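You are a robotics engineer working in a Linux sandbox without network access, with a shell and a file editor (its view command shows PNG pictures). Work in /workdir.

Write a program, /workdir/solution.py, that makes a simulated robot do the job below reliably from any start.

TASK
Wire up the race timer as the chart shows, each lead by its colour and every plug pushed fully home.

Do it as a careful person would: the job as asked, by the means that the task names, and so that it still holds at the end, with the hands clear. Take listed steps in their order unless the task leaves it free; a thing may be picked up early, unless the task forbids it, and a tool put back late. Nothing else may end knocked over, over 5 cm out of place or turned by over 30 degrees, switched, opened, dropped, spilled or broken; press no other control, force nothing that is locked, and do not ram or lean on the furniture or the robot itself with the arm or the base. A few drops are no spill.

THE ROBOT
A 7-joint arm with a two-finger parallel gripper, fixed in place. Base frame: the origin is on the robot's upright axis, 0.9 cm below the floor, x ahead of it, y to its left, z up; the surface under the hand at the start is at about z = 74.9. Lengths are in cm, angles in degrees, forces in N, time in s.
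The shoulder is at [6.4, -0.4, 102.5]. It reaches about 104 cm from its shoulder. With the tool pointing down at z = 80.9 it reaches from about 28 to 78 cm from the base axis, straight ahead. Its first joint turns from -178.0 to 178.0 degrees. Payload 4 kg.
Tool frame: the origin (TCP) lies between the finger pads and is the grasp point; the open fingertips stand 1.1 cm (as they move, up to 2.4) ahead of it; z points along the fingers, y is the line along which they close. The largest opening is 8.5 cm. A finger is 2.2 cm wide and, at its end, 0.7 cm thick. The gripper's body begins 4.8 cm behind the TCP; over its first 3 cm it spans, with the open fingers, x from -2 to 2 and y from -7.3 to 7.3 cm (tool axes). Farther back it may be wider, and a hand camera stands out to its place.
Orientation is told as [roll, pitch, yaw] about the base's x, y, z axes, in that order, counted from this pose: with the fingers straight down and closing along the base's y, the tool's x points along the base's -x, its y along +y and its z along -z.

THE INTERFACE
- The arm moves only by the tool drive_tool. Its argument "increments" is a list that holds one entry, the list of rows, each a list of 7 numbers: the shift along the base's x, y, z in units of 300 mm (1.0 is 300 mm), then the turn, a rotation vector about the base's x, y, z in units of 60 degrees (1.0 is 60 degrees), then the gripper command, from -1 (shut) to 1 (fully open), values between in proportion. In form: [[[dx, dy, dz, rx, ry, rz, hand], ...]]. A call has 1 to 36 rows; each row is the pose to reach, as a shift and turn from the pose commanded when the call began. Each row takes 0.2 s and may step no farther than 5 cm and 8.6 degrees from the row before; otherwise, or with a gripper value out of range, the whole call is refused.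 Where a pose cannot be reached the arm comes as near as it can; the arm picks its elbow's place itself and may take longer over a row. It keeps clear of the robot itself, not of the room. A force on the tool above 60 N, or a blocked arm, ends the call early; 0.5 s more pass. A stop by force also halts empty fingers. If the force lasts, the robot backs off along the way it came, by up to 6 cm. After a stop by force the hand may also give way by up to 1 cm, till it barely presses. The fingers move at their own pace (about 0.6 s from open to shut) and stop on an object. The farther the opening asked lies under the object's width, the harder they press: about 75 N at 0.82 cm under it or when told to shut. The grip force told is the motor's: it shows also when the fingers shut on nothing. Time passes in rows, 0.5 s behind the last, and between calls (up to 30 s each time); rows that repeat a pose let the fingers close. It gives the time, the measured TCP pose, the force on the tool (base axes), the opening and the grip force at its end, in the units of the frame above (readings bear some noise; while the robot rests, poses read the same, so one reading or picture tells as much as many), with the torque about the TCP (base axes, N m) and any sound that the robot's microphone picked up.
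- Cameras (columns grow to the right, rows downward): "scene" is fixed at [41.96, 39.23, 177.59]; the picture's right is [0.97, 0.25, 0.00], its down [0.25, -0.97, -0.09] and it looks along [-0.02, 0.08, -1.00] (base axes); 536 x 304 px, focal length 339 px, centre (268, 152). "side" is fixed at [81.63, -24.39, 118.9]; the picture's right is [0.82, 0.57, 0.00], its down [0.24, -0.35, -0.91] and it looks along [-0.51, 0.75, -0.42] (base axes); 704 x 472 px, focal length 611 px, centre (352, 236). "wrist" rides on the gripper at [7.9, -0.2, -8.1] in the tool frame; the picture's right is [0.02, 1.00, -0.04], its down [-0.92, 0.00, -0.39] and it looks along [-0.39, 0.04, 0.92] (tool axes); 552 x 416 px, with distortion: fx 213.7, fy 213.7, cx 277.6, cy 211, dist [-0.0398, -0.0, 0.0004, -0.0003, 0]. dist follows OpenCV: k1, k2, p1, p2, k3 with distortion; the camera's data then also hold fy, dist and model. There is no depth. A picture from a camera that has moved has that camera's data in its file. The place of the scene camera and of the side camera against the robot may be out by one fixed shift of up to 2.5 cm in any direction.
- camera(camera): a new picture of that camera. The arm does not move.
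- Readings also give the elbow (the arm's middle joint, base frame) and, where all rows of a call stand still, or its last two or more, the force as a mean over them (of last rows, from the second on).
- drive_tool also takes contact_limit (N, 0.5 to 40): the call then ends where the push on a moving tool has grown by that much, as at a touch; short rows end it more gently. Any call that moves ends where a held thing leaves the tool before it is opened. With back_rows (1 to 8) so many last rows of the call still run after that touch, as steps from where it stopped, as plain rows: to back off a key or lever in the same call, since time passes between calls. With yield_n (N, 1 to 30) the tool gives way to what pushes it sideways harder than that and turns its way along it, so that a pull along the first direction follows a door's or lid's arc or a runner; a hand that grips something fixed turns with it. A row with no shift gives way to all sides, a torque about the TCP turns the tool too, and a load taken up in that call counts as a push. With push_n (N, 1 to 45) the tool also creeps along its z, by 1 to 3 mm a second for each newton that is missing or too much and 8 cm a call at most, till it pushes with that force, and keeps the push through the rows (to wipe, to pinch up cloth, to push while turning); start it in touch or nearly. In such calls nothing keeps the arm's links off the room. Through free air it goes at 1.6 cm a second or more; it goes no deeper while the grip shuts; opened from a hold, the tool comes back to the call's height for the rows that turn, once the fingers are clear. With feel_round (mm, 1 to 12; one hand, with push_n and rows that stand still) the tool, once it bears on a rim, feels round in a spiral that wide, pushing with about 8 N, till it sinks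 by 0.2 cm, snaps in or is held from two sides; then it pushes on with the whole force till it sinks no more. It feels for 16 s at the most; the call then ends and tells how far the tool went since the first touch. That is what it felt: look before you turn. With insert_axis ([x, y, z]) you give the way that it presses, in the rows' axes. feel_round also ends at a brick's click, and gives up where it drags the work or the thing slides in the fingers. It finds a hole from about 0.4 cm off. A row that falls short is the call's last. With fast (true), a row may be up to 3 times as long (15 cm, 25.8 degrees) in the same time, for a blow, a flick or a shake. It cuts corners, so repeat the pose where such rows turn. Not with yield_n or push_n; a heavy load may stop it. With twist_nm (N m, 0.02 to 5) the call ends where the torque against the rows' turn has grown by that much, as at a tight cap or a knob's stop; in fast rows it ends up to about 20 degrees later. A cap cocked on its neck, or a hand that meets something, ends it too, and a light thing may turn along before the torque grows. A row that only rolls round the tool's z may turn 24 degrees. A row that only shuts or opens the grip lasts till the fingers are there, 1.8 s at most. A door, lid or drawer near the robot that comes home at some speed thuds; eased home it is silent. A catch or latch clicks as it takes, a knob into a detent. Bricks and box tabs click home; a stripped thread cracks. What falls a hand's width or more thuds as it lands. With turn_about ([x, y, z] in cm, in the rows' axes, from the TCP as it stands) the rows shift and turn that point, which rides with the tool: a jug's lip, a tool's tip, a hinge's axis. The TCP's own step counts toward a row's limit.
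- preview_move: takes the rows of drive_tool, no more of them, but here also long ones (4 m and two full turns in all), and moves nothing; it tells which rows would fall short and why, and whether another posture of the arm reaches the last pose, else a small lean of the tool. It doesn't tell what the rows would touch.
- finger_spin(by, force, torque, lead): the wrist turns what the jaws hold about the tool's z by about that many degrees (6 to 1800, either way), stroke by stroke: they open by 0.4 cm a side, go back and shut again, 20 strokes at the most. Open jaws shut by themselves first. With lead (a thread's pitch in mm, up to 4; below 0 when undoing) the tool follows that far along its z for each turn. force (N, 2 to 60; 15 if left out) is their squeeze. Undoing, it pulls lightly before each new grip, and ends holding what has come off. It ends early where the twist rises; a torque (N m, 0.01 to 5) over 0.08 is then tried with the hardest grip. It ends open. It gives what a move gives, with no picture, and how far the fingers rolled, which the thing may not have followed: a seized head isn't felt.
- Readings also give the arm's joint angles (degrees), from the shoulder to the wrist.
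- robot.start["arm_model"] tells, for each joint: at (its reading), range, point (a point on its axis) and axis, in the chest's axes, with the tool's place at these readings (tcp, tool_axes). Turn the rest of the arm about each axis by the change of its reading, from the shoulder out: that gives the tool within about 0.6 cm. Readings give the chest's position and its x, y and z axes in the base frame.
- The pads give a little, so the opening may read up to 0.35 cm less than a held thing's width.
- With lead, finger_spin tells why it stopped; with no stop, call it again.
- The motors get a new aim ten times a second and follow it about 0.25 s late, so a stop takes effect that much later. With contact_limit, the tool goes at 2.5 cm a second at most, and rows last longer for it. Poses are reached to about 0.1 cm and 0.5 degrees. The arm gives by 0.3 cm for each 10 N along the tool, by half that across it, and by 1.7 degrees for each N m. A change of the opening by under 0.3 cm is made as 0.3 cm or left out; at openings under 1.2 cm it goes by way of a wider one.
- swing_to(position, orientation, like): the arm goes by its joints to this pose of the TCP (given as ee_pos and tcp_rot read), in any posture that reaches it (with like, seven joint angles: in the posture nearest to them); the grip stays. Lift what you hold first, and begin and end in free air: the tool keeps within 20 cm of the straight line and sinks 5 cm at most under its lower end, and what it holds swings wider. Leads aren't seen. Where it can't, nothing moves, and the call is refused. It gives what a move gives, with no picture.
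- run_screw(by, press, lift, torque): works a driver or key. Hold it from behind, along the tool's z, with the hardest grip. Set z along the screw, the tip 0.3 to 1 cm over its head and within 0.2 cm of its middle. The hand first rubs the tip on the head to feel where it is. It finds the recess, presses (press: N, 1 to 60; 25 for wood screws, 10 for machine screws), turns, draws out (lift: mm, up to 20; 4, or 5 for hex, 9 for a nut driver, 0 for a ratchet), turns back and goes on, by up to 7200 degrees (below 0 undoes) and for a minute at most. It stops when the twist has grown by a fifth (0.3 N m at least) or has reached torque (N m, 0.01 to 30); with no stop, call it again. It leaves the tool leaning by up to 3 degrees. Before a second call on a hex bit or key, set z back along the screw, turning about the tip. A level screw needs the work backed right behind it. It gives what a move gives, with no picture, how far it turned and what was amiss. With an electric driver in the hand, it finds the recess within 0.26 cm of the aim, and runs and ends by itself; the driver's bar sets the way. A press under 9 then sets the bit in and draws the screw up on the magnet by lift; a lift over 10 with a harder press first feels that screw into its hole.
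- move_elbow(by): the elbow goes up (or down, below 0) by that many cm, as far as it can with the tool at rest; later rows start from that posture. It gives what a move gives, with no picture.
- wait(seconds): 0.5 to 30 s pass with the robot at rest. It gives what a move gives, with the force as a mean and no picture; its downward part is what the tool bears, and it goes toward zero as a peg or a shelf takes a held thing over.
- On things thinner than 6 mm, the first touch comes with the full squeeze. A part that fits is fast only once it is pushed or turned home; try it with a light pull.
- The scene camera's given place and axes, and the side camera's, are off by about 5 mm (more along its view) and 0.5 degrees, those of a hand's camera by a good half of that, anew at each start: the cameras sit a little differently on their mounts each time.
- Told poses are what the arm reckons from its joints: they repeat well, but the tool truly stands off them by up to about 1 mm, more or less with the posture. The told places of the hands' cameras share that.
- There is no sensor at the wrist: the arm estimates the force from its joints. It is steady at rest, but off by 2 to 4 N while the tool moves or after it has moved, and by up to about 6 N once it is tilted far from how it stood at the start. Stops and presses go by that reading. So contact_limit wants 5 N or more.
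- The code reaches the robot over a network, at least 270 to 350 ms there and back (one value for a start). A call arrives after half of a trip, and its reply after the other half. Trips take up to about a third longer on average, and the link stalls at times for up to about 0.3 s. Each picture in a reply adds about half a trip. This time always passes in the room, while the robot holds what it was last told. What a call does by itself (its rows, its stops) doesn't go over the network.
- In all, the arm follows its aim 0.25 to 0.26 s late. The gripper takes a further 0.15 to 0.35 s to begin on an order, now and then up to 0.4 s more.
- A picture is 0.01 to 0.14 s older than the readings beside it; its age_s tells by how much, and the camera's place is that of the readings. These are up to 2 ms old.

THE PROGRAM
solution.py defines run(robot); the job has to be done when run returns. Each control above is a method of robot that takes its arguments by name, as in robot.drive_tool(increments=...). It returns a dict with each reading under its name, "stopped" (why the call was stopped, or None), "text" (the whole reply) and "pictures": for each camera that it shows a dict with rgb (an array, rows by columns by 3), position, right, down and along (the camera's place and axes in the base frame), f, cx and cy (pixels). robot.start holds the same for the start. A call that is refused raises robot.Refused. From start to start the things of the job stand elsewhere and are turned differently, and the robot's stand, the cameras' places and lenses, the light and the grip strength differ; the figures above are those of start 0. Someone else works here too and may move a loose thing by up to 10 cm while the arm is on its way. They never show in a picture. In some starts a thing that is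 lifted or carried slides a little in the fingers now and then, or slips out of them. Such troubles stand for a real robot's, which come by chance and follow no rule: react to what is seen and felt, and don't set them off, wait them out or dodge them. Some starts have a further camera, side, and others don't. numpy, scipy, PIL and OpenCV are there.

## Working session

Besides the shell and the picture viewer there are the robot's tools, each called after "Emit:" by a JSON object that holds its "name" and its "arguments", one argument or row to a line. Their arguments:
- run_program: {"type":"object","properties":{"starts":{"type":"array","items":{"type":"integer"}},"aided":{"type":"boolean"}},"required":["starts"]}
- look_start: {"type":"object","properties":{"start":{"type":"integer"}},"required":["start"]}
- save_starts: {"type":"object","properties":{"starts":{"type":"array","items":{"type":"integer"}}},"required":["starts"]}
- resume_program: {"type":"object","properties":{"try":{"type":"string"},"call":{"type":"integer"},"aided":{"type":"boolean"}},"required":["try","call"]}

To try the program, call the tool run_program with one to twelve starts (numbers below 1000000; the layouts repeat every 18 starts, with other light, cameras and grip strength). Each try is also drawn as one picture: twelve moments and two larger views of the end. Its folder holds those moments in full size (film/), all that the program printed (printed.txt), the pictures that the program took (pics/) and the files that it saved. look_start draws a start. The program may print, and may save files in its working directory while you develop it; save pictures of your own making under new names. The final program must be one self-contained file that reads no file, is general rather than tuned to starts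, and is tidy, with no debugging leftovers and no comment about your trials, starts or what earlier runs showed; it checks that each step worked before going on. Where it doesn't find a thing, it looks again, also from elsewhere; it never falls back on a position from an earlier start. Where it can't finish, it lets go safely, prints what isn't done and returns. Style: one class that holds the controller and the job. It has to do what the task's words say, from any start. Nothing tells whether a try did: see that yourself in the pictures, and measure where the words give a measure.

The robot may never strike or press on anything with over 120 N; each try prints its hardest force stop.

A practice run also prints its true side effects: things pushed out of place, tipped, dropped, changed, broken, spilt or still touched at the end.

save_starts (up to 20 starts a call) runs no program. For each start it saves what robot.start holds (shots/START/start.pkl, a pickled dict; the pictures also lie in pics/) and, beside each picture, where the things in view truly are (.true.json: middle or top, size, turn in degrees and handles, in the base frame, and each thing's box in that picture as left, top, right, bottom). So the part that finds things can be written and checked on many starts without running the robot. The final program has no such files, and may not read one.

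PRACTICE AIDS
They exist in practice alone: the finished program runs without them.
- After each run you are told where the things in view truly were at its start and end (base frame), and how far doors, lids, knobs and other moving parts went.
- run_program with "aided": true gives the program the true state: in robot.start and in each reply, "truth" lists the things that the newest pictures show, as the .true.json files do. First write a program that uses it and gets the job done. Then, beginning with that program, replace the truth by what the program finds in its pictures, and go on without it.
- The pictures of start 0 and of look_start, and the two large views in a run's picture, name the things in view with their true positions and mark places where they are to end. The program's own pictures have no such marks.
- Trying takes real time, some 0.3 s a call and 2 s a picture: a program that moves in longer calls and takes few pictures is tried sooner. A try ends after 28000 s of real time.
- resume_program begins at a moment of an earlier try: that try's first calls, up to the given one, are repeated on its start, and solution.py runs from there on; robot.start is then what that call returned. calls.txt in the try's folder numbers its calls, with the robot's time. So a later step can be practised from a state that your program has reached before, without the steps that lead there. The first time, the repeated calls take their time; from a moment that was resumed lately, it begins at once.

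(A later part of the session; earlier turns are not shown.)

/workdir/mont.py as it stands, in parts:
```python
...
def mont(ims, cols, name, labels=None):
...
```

View /workdir/v/a.png

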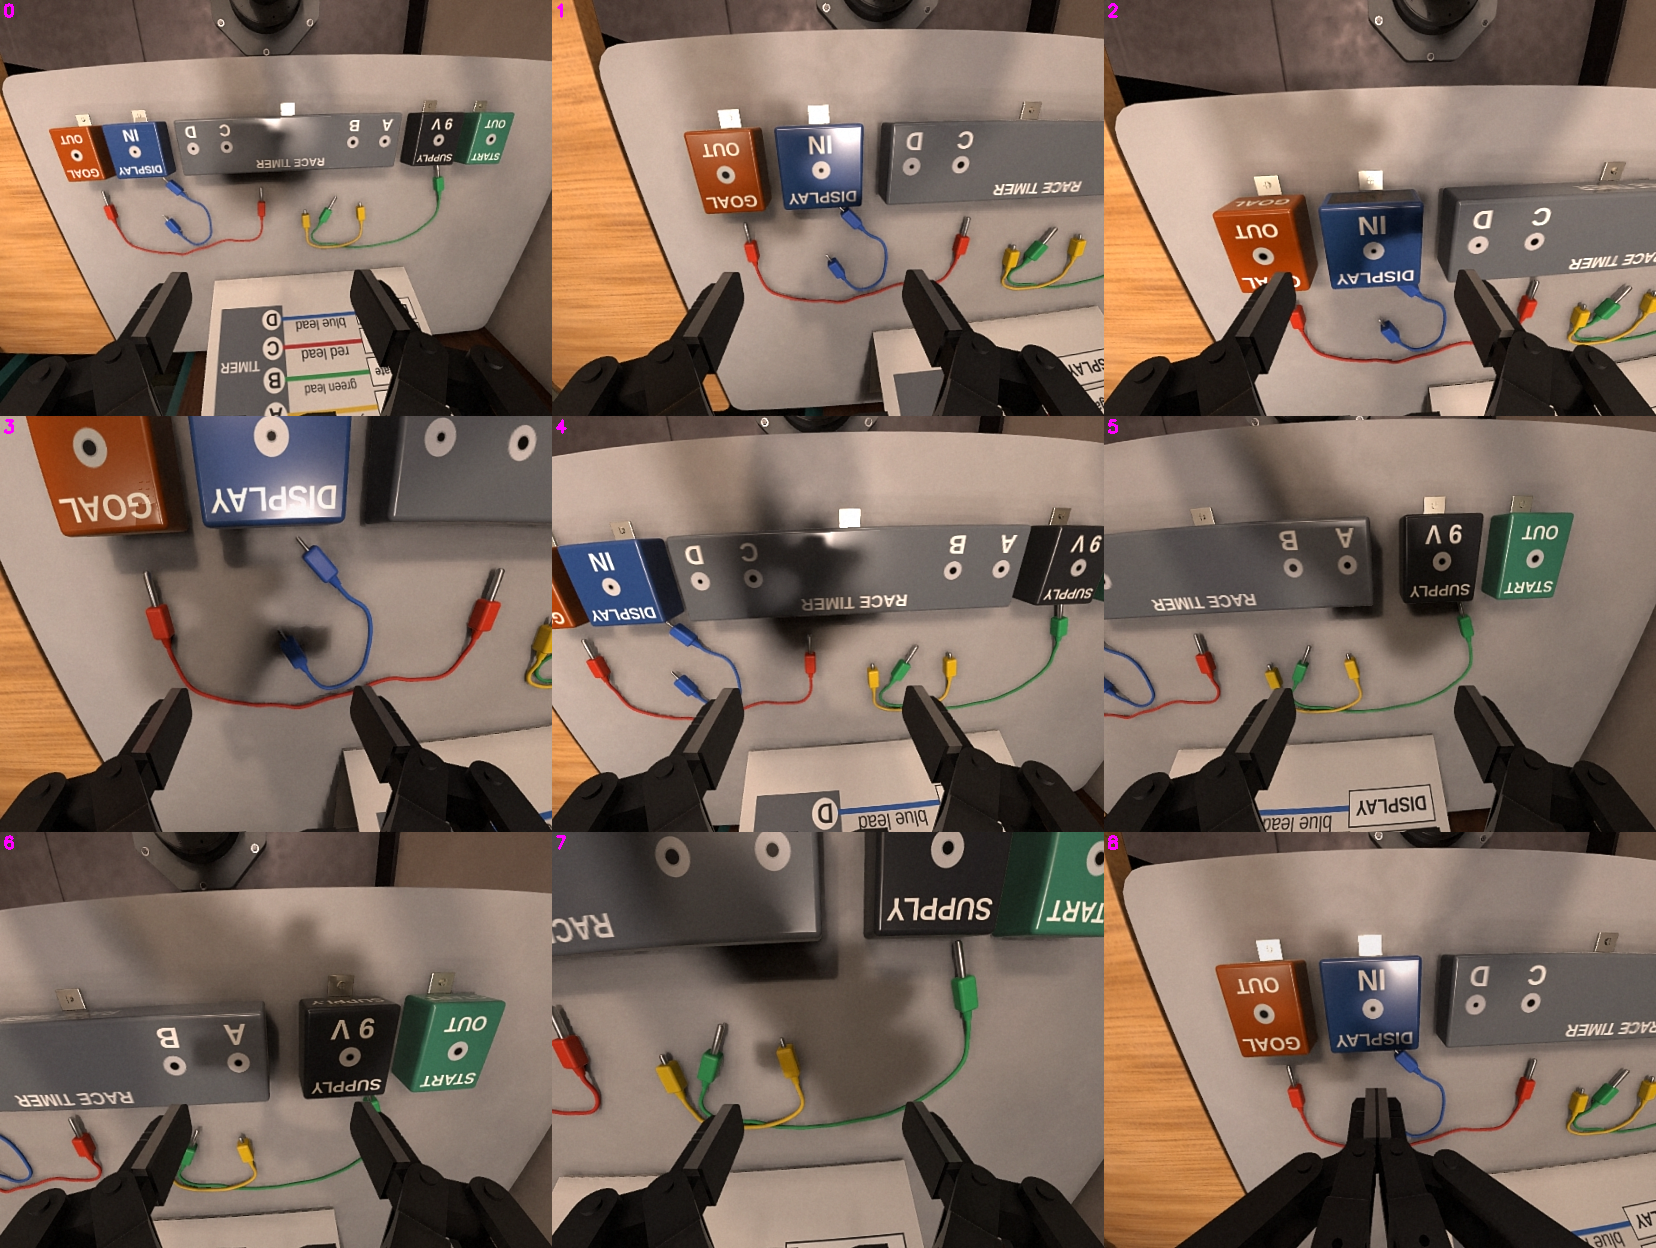

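View /workdir/v/b.png

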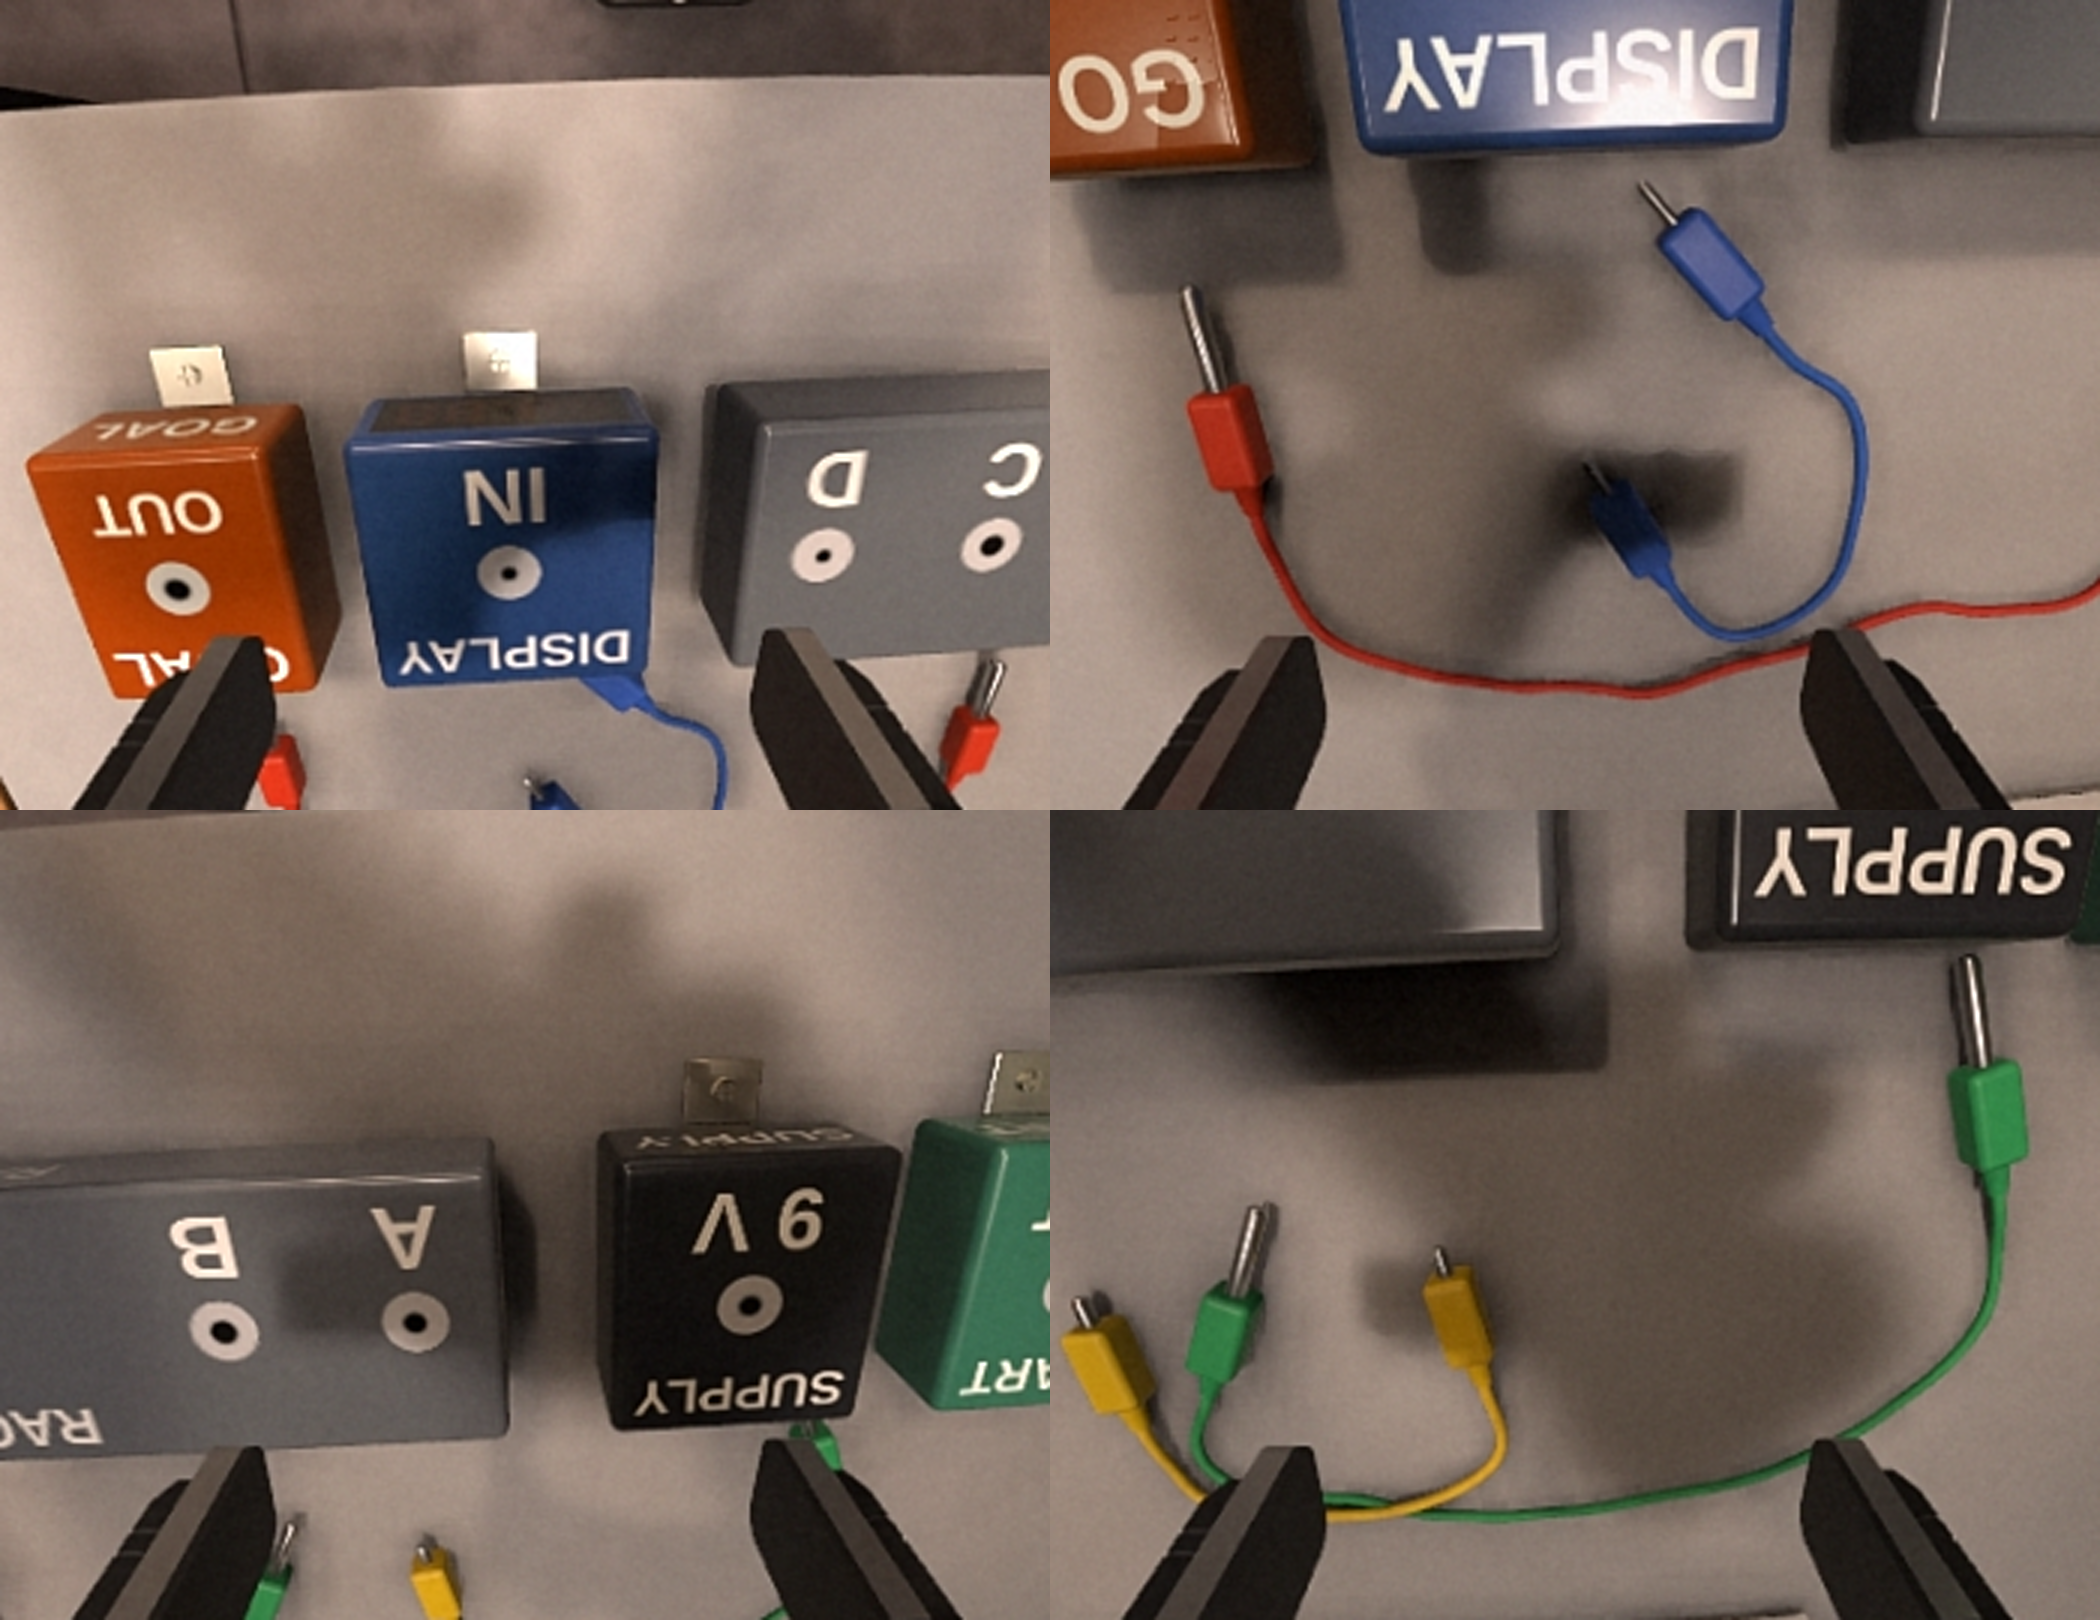

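View /workdir/v/c.png

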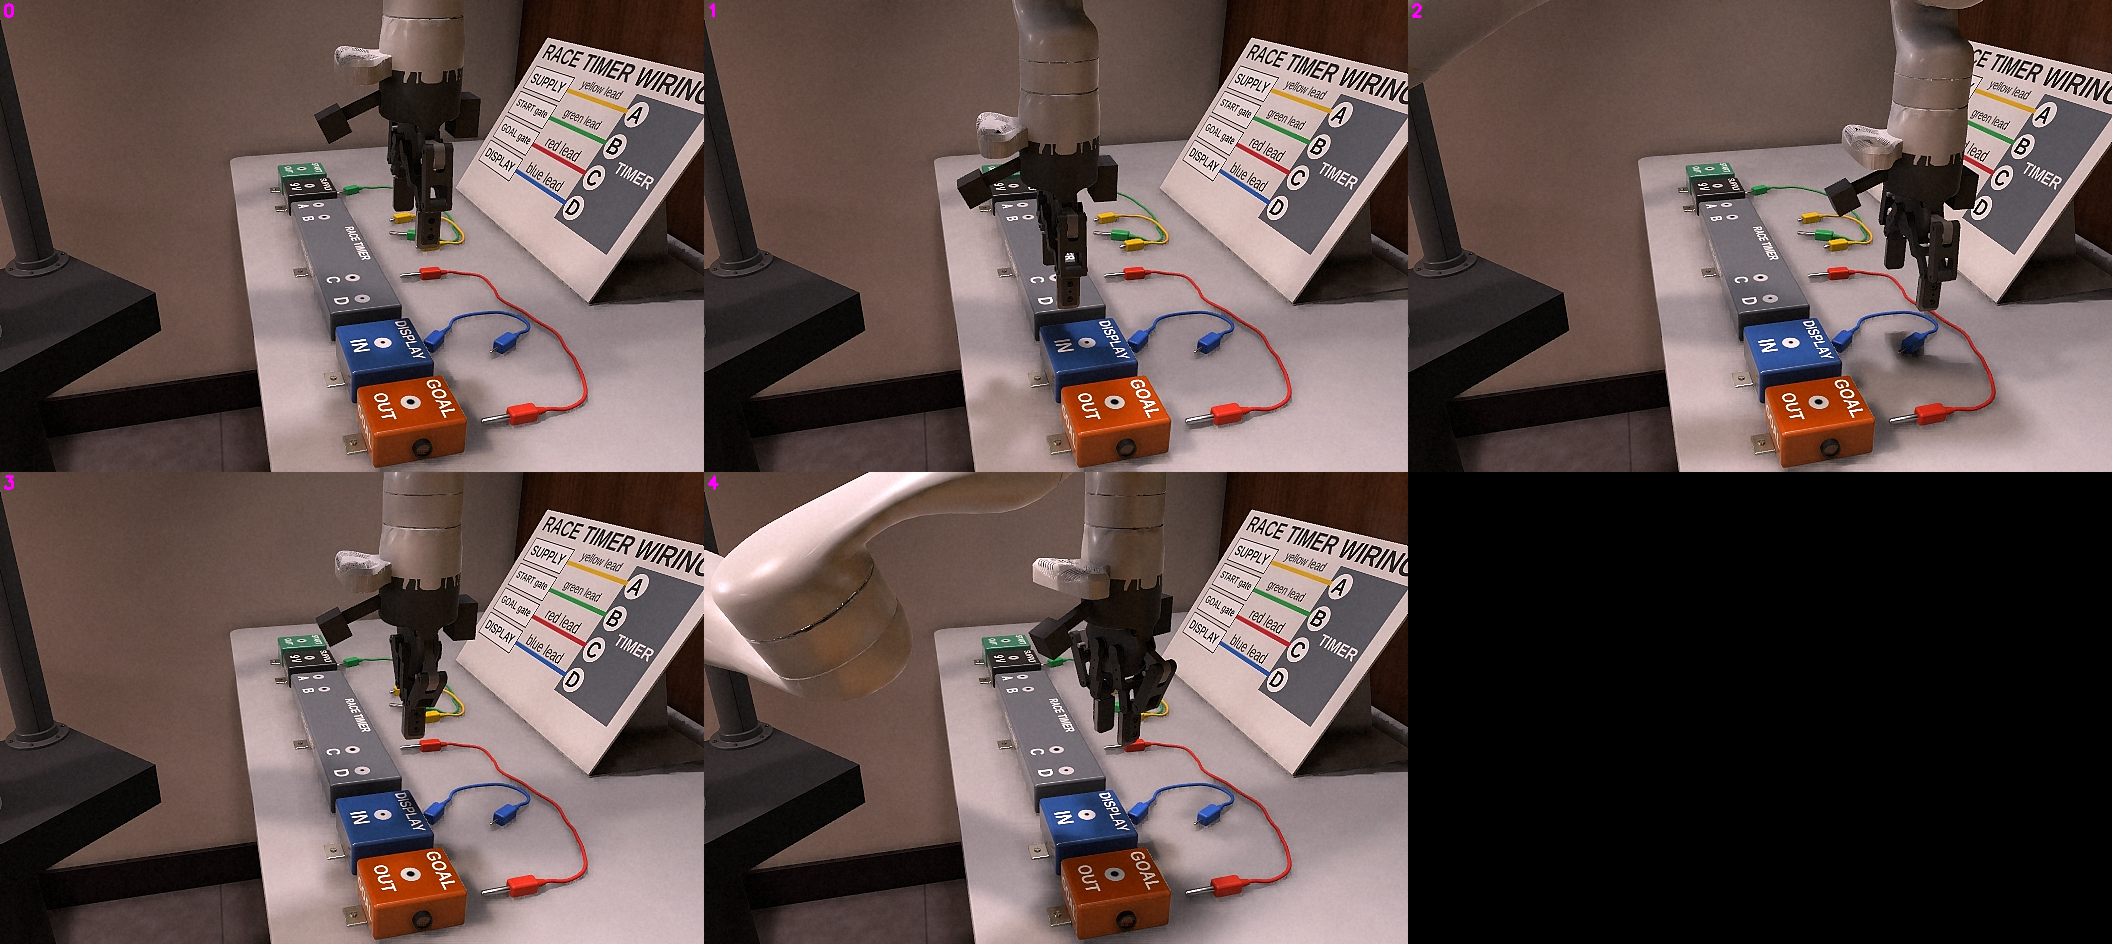

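```bash
cd /workdir; cat > geo.py <<'E'
import numpy as np, cv2, pickle
from scipy.spatial.transform import Rotation as Rot
from scipy.optimize import least_squares
from scipy import ndimage as ndi
class Cam:
    def __init__(s,p):
        s.rgb=p.get('rgb'); s.o=np.array(p['position'],float)
        s.R=Rot.from_matrix(np.array([p['right'],p['down'],p['along']],float).T).as_matrix()
        s.f=p['f']; s.c=np.array([p['cx'],p['cy']])-0.5; s.d=np.array(p.get('dist',np.zeros(5)),float)
    def proj(s,P):
        q=(np.asarray(P,float)-s.o)@s.R; x=q[...,0]/q[...,2]; y=q[...,1]/q[...,2]; r=x*x+y*y
        k1,k2,p1,p2,k3=s.d; g=1+r*(k1+r*(k2+r*k3))
        return np.stack([x*g+2*p1*x*y+p2*(r+2*x*x),y*g+p1*(r+2*y*y)+2*p2*x*y],-1)*s.f+s.c
    def ray(s,uv):
        uv=np.asarray(uv,float); K=np.array([[s.f,0,s.c[0]],[0,s.f,s.c[1]],[0,0,1]])
        n=cv2.undistortPointsIter(uv.reshape(-1,1,2),K,s.d,None,None,(3,30,1e-8)).reshape(uv.shape)
        d=np.concatenate([n,np.ones(uv.shape[:-1]+(1,))],-1)@s.R.T
        return d/np.linalg.norm(d,axis=-1,keepdims=True)
    def onz(s,uv,z):
        d=s.ray(uv); return s.o+d*((z-s.o[2])/d[...,2])[...,None]
    def ortho(s,o,u,v,nu,nv,px):
        a,b=np.meshgrid((np.arange(nu)-(nu-1)/2)*px,(np.arange(nv)-(nv-1)/2)*px)
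        uv=s.proj(o+a[...,None]*u+b[...,None]*v).astype(np.float32)
        return cv2.remap(s.rgb,uv[...,0],uv[...,1],cv2.INTER_CUBIC)
def tri(cams,uvs):
    A=np.zeros((3,3));b=np.zeros(3)
    for c,uv in zip(cams,uvs):
        d=c.ray(uv);M=np.eye(3)-np.outer(d,d);A+=M;b+=M@c.o
    P=np.linalg.solve(A,b)
    return P,np.array([c.proj(P)-uv for c,uv in zip(cams,uvs)])
E
cat > t1.py <<'E'
from geo import *; from mont import mont
np.set_printoptions(precision=2,suppress=True,linewidth=200)
L=pickle.load(open('runs/002_start0/log.pkl','rb'))
W=[Cam(r['pictures']['wrist']) for r in L if 'wrist' in r['pictures']]
S0=[(76,155),(135,152),(193,148),(227,147),(353,142),(384,141),(438,140),(491,139)]
ex,ey=np.eye(3)[:2]
out=[]
for uv in S0:
    best=None
    for z in np.arange(77,81,0.25):
        P=W[0].onz(uv,z); sc=0
        for c in W:
            q=c.proj(P)
            if 10<q[0]<540 and 10<q[1]<260:
                g=c.ortho(P,ex,ey,31,31,0.1).min(2).astype(np.float32); r=np.hypot(*np.mgrid[-15:16,-15:16])*.1
                sc+=np.corrcoef(g.ravel(),((r>.3)&(r<.85)).ravel())[0,1]
        if best is None or sc>best[0]: best=(sc,P)
    P=best[1]
    for it in range(2):
        cs=[];us=[]
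        for c in W:
            q=c.proj(P)
            if 15<q[0]<535 and 20<q[1]<260:
                g=c.ortho(P,ex,ey,141,141,0.025).min(2).astype(np.float32); r=np.hypot(*np.mgrid[-50:51,-50:51])*.025
                m=cv2.matchTemplate(g,((r>.3)&(r<.85)).astype(np.float32),cv2.TM_CCOEFF_NORMED)
                _,mx,_,l=cv2.minMaxLoc(m)
                if mx>.7: cs.append(c);us.append(c.proj(P+np.array([l[0]-20,l[1]-20,0])*.025))
        P,e=tri(cs,us)
    out.append((P,cs,us))
    print(P,len(cs),np.abs(e).max())
def res(x):
    dR=Rot.from_rotvec(x[:3]).as_matrix(); r=[]
    for k,(P,cs,us) in enumerate(out):
        for c,u in zip(cs,us):
            Q=x[6+3*k:9+3*k]; q=((Q-c.o)@c.R-x[3:6])@dR
            r+=list(c.proj(c.o+c.R@q)-u)
    return np.r_[r,x[:3]*10,x[3:6]*.3]
x0=np.r_[np.zeros(6),np.ravel([o[0] for o in out])]
s=least_squares(res,x0); print(np.std(res(x0)),np.std(s.fun),np.degrees(s.x[:3]),s.x[3:6]); S=s.x[6:].reshape(-1,3);print(S)
print(np.sqrt(np.diag(np.linalg.inv(s.jac.T@s.jac)))*np.std(s.fun))
u=S[5]-S[2];u[2]=0;u/=np.linalg.norm(u);v=np.array([u[1],-u[0],0]);c0=(S[5]+S[2])/2
print((S-c0)@np.array([u,v,[0,0,1]]).T)
mont([W[k].ortho(S[j],u,v,700,500,0.03) for k,j in [(8,0),(8,1),(8,3),(5,4),(5,6),(5,7)]],3,'v/a.png')
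E
python3 t1.py
```

```text
[60.45 16.41 79.45] 6 0.5813739618324973
[53.05 23.23 79.57] 5 0.8175583991559847
[46.04 29.74 79.47] 7 0.6892991859866129Traceback (most recent call last):
  File "/workdir/t1.py", line 28, in <module>
    P,e=tri(cs,us)
        ~~~^^^^^^^
  File "/workdir/geo.py", line 29, in tri
    P=np.linalg.solve(A,b)
    r = gufunc(a, b, signature=signature)
    raise LinAlgError("Singular matrix")
numpy.linalg.LinAlgError: Singular matrix
```

View /workdir/v/a.png

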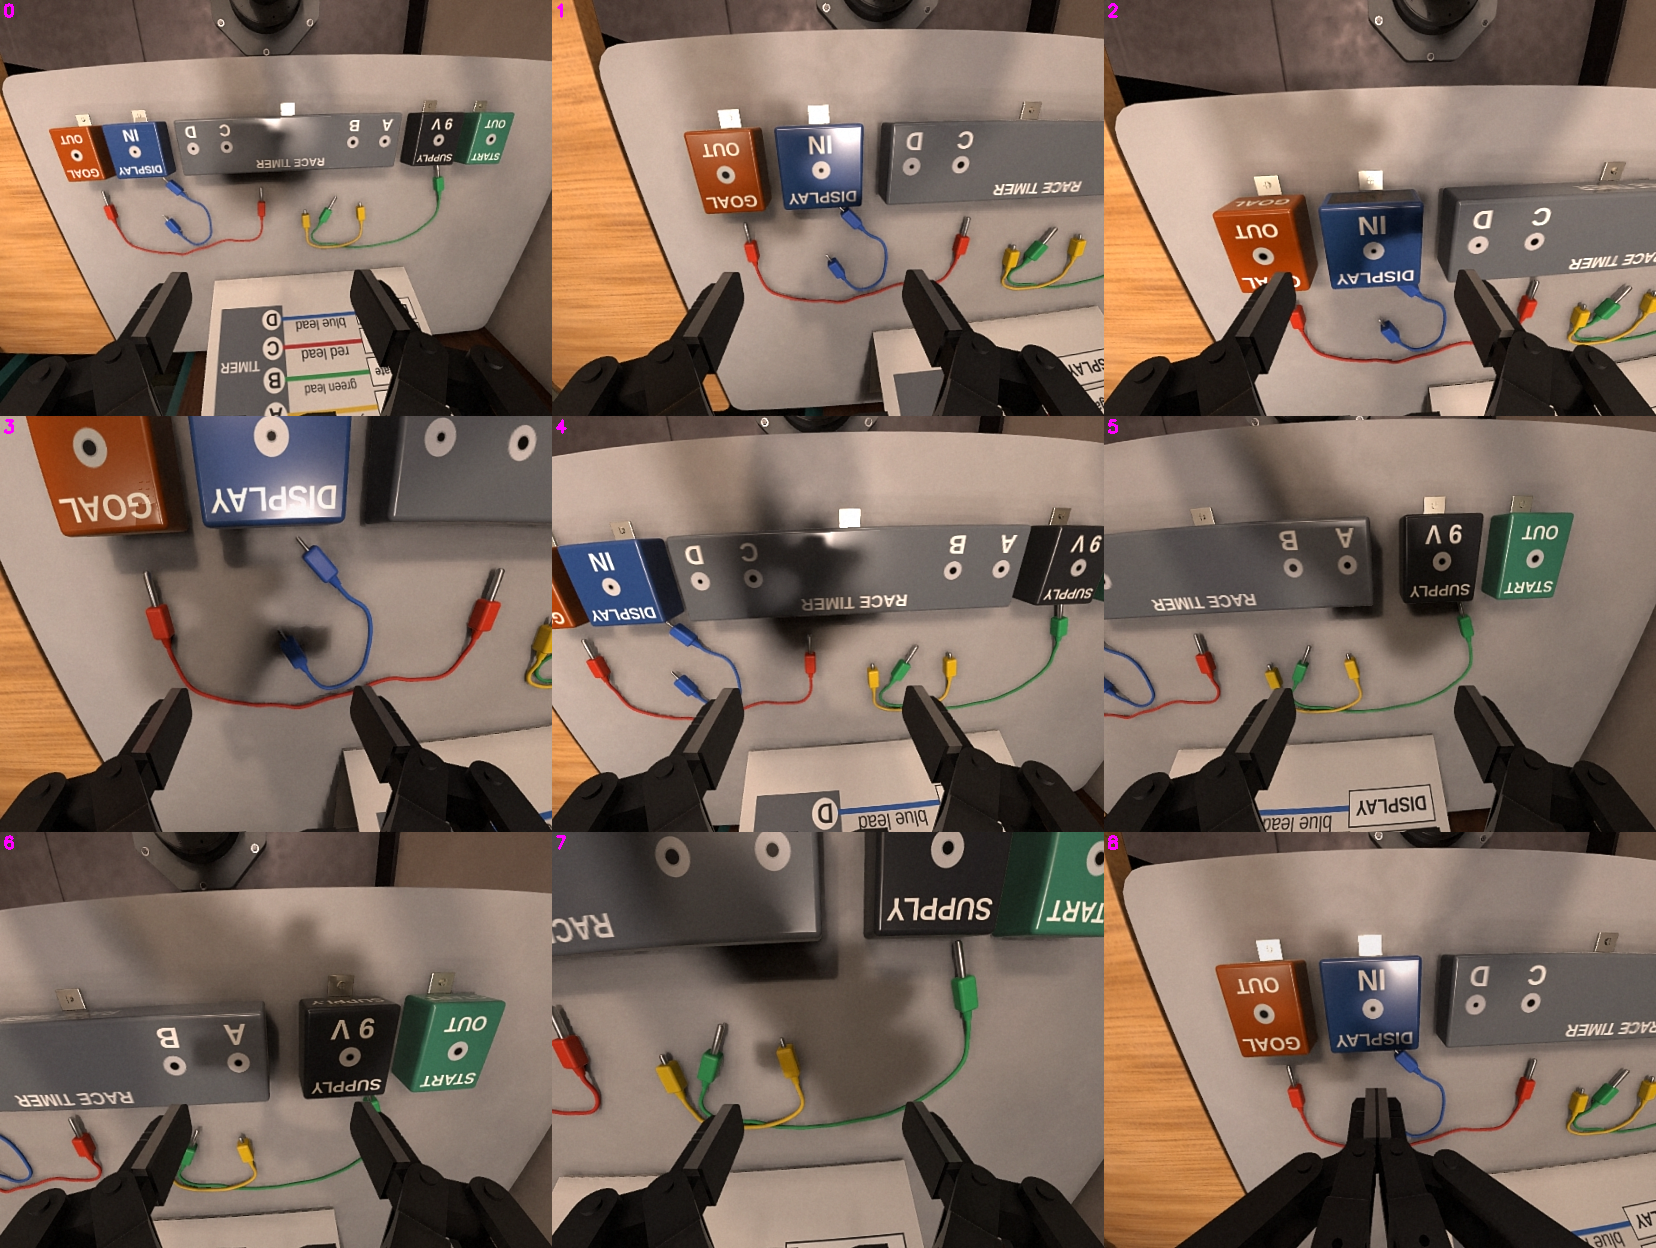

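```bash
cd /workdir; sed -i 's/mx>.7/mx>.55/; s/r<.85/r<.92/g' t1.py; python3 t1.py
```

```text
[60.45 16.41 79.45] 6 0.5785179349385885
[53.08 23.22 79.51] 6 0.6008677495768211
[46.03 29.73 79.47] 7 0.4777406685907408
[42.03 33.43 79.46] 7 0.5658325531700257
[26.79 47.59 79.43] 5 0.5027491236764092
[22.77 51.29 79.46] 4 0.572232978915082
[15.69 57.81 79.45] 4 0.3164560745152585
[ 8.37 64.58 79.46] 3 0.07346972518539019
0.24277243863934792 0.144777694599341 [-0.04  0.01  0.15] [0.02 0.02 0.03]
[[60.44 16.44 79.4 ]
 [53.07 23.26 79.49]
 [46.04 29.8  79.44]
 [42.04 33.52 79.44]
 [26.79 47.66 79.42]
 [22.79 51.37 79.46]
 [15.73 57.9  79.45]
 [ 8.39 64.71 79.42]]
[0.   0.   0.   0.02 0.19 0.44 0.02 0.02 0.48 0.02 0.02 0.48 0.02 0.02 0.48 0.02 0.02 0.48 0.02 0.02 0.48 0.02 0.02 0.48 0.02 0.02 0.48 0.03 0.04 0.48]
[[-35.5   -0.01  -0.05]
 [-25.46  -0.02   0.04]
 [-15.86   0.    -0.01]
 [-10.39   0.    -0.01]
 [ 10.4    0.01  -0.03]
 [ 15.86  -0.     0.01]
 [ 25.48  -0.01  -0.  ]
 [ 35.48  -0.    -0.03]]
```

View /workdir/v/a.png

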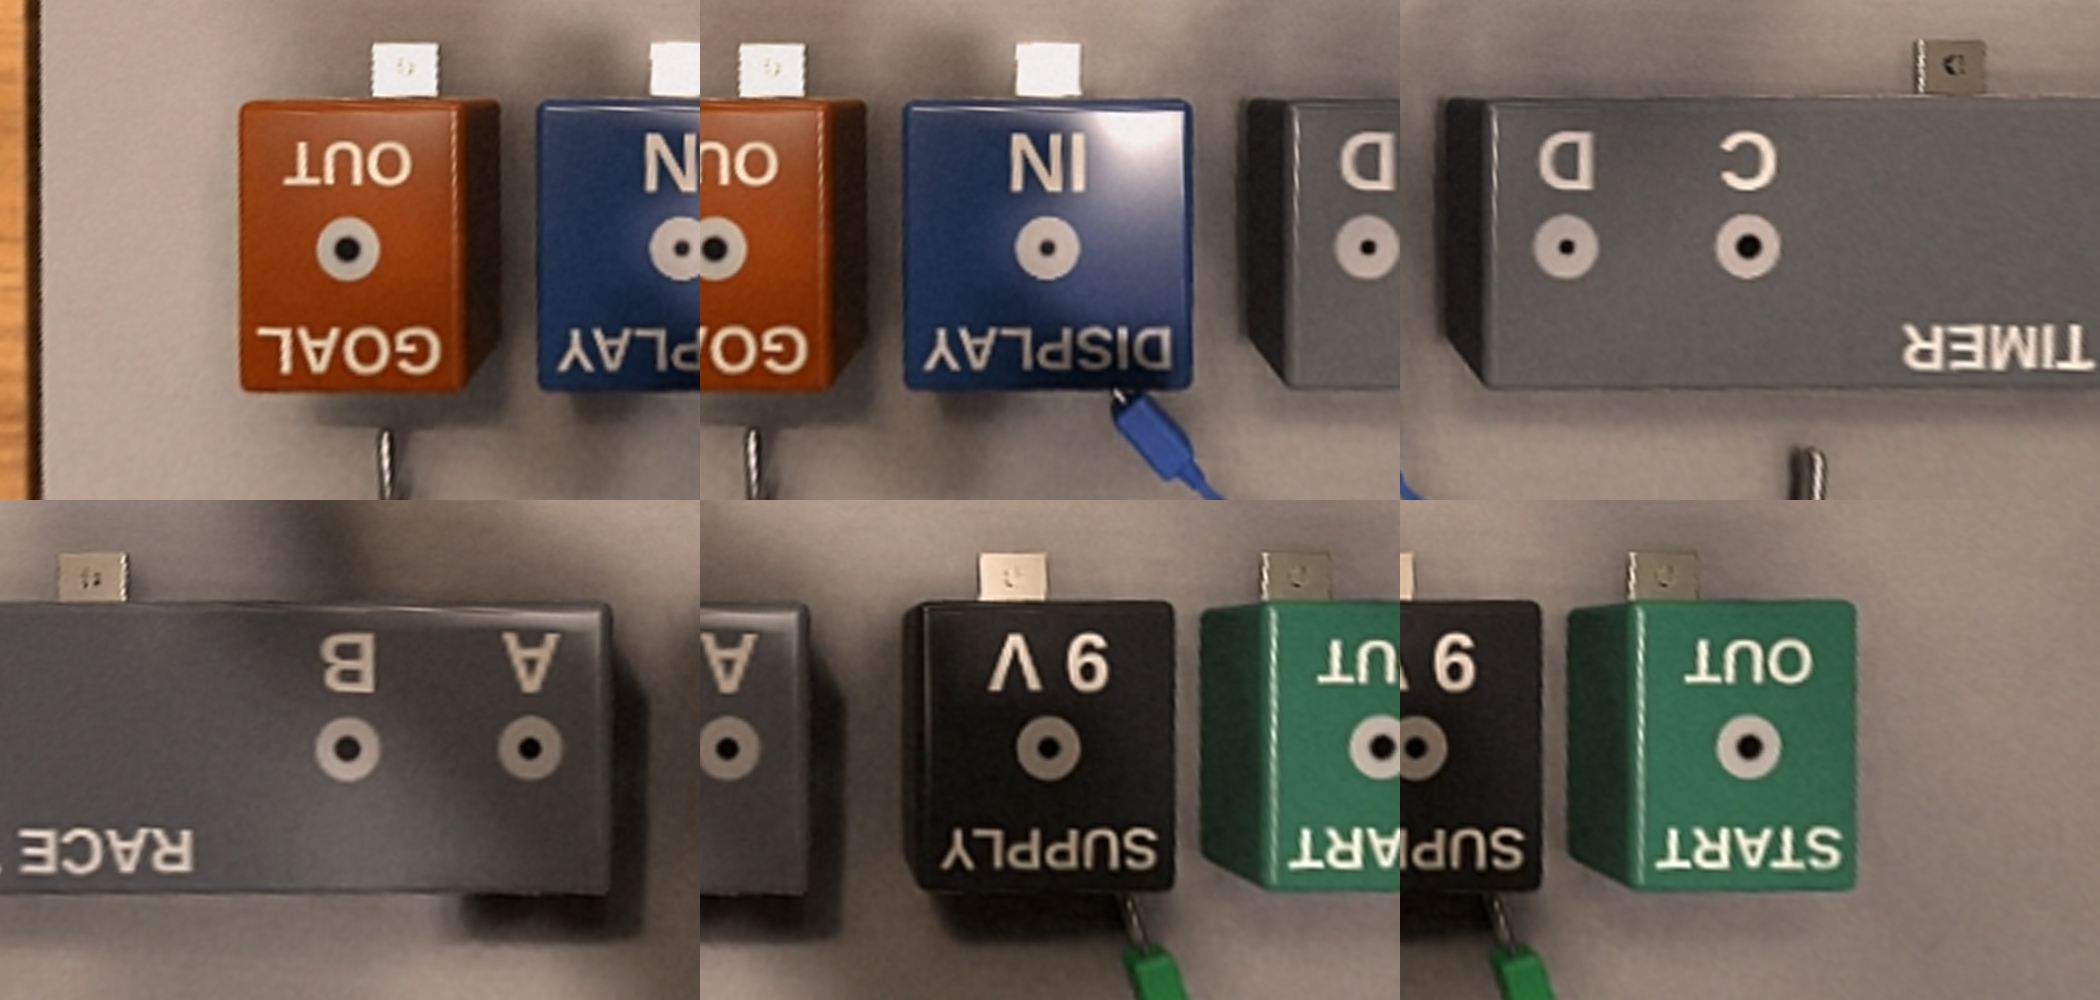

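```bash
cd /workdir; cat > t2.py <<'E'
from geo import *; from mont import mont
np.set_printoptions(precision=3,suppress=True,linewidth=200)
L=pickle.load(open('runs/002_start0/log.pkl','rb'))
W=[Cam(r['pictures']['wrist']) for r in L if 'wrist' in r['pictures']]
ims=[]
for t in L[0]['truth']:
    if 'plug' in t['name']:
        a=np.radians(t['yaw']-90); d=np.array([np.cos(a),np.sin(a),0]); n=np.array([d[1],-d[0],0])
        c=W[3] if t['name'][0] in 'rb' else W[7]
        im=c.ortho(np.array(t['centre']),d,n,1000,400,0.01).copy()
        for k in range(0,1000,100): cv2.line(im,(k,0),(k,60),(255,0,255))
        for k in range(0,400,100): cv2.line(im,(0,k),(60,k),(255,0,255))
        ims.append(im)
mont(ims,2,'v/a.png')
for i in (0,1,7):
    m=pickle.load(open(f'shots/{i}/start.pkl','rb'))['arm_model']
    P=np.array(m['point']+[m['tcp']]);A=np.array(m['axis']+m['tool_axes'])
    for j in range(7):
        R=Rot.from_rotvec(-np.radians(m['at'][j])*A[j]/np.linalg.norm(A[j])).as_matrix()
        P[j+1:]=(P[j+1:]-P[j])@R.T+P[j]; A[j+1:]=A[j+1:]@R.T
    print(P,A)
# pole
for i,uv,uv2 in [(0,(30,262),(96,213)),(4,(14,300),(151,50)),(7,(50,218),None),(3,(118,238),None),(15,None,None)]:
    if uv is None: continue
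    d=pickle.load(open(f'shots/{i}/start.pkl','rb'))['pictures']
    print(Cam(d['side']).onz(uv,75), tri([Cam(d['side']),Cam(d['scene'])],[uv,uv2]) if uv2 else '')
E
python3 t2.py
```

```text
[[  6.      0.    -12.84 ]
 [  5.993  -0.537   0.   ]
 [  5.996  -1.172  21.039]
 [  6.002  -0.534  42.074]
 [  5.996   0.102  62.911]
 [  6.001   0.119  73.506]
 [  5.994   0.134  90.247]
 [  5.994   0.136 104.457]] [[ 0.  0.  1.]
 [-0.  1.  0.]
 [ 0.  0. -1.]
 [-0.  1.  0.]
 [-0.  0. -1.]
 [-0.  1.  0.]
 [-0.  0. -1.]
 [-1. -0.  0.]
 [ 0. -1. -0.]
 [ 0. -0.  1.]]
[[  6.      0.    -12.84 ]
 [  6.001  -0.541   0.   ]
 [  6.004  -1.173  21.042]
 [  6.006  -0.536  42.072]
 [  5.998   0.096  62.913]
 [  6.007   0.118  73.502]
 [  6.      0.137  90.242]
 [  6.006   0.144 104.452]] [[ 0.  0.  1.]
 [-0.  1.  0.]
 [-0.  0. -1.]
 [-0.  1.  0.]
 [-0.  0. -1.]
 [-0.  1.  0.]
 [-0. -0. -1.]
 [-1. -0.  0.]
 [ 0. -1.  0.]
 [ 0.  0.  1.]]
[[  6.      0.    -12.84 ]
 [  6.003  -0.539  -0.   ]
 [  5.997  -1.179  21.041]
 [  5.998  -0.539  42.076]
 [  6.001   0.107  62.919]
 [  6.005   0.114  73.509]
 [  6.002   0.137  90.249]
 [  6.004   0.14  104.459]] [[ 0.  0.  1.]
 [ 0.  1.  0.]
 [ 0. -0. -1.]
 [ 0.  1.  0.]
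 [-0.  0. -1.]
 [ 0.  1.  0.]
 [-0.  0. -1.]
 [-1.  0.  0.]
 [-0. -1. -0.]
 [ 0. -0.  1.]]
[-7.767 17.12  75.   ] (array([-5.593, 16.843, 75.569]), array([[ 5.293,  1.077],
       [-2.341,  1.558]]))
[-10.634  20.569  75.   ] (array([-2.344, 16.445, 77.771]), array([[10.735,  4.002],
       [-3.653, -3.442]]))
[-10.504  18.587  75.   ] 
[-8.491 18.864 75.   ] 
```

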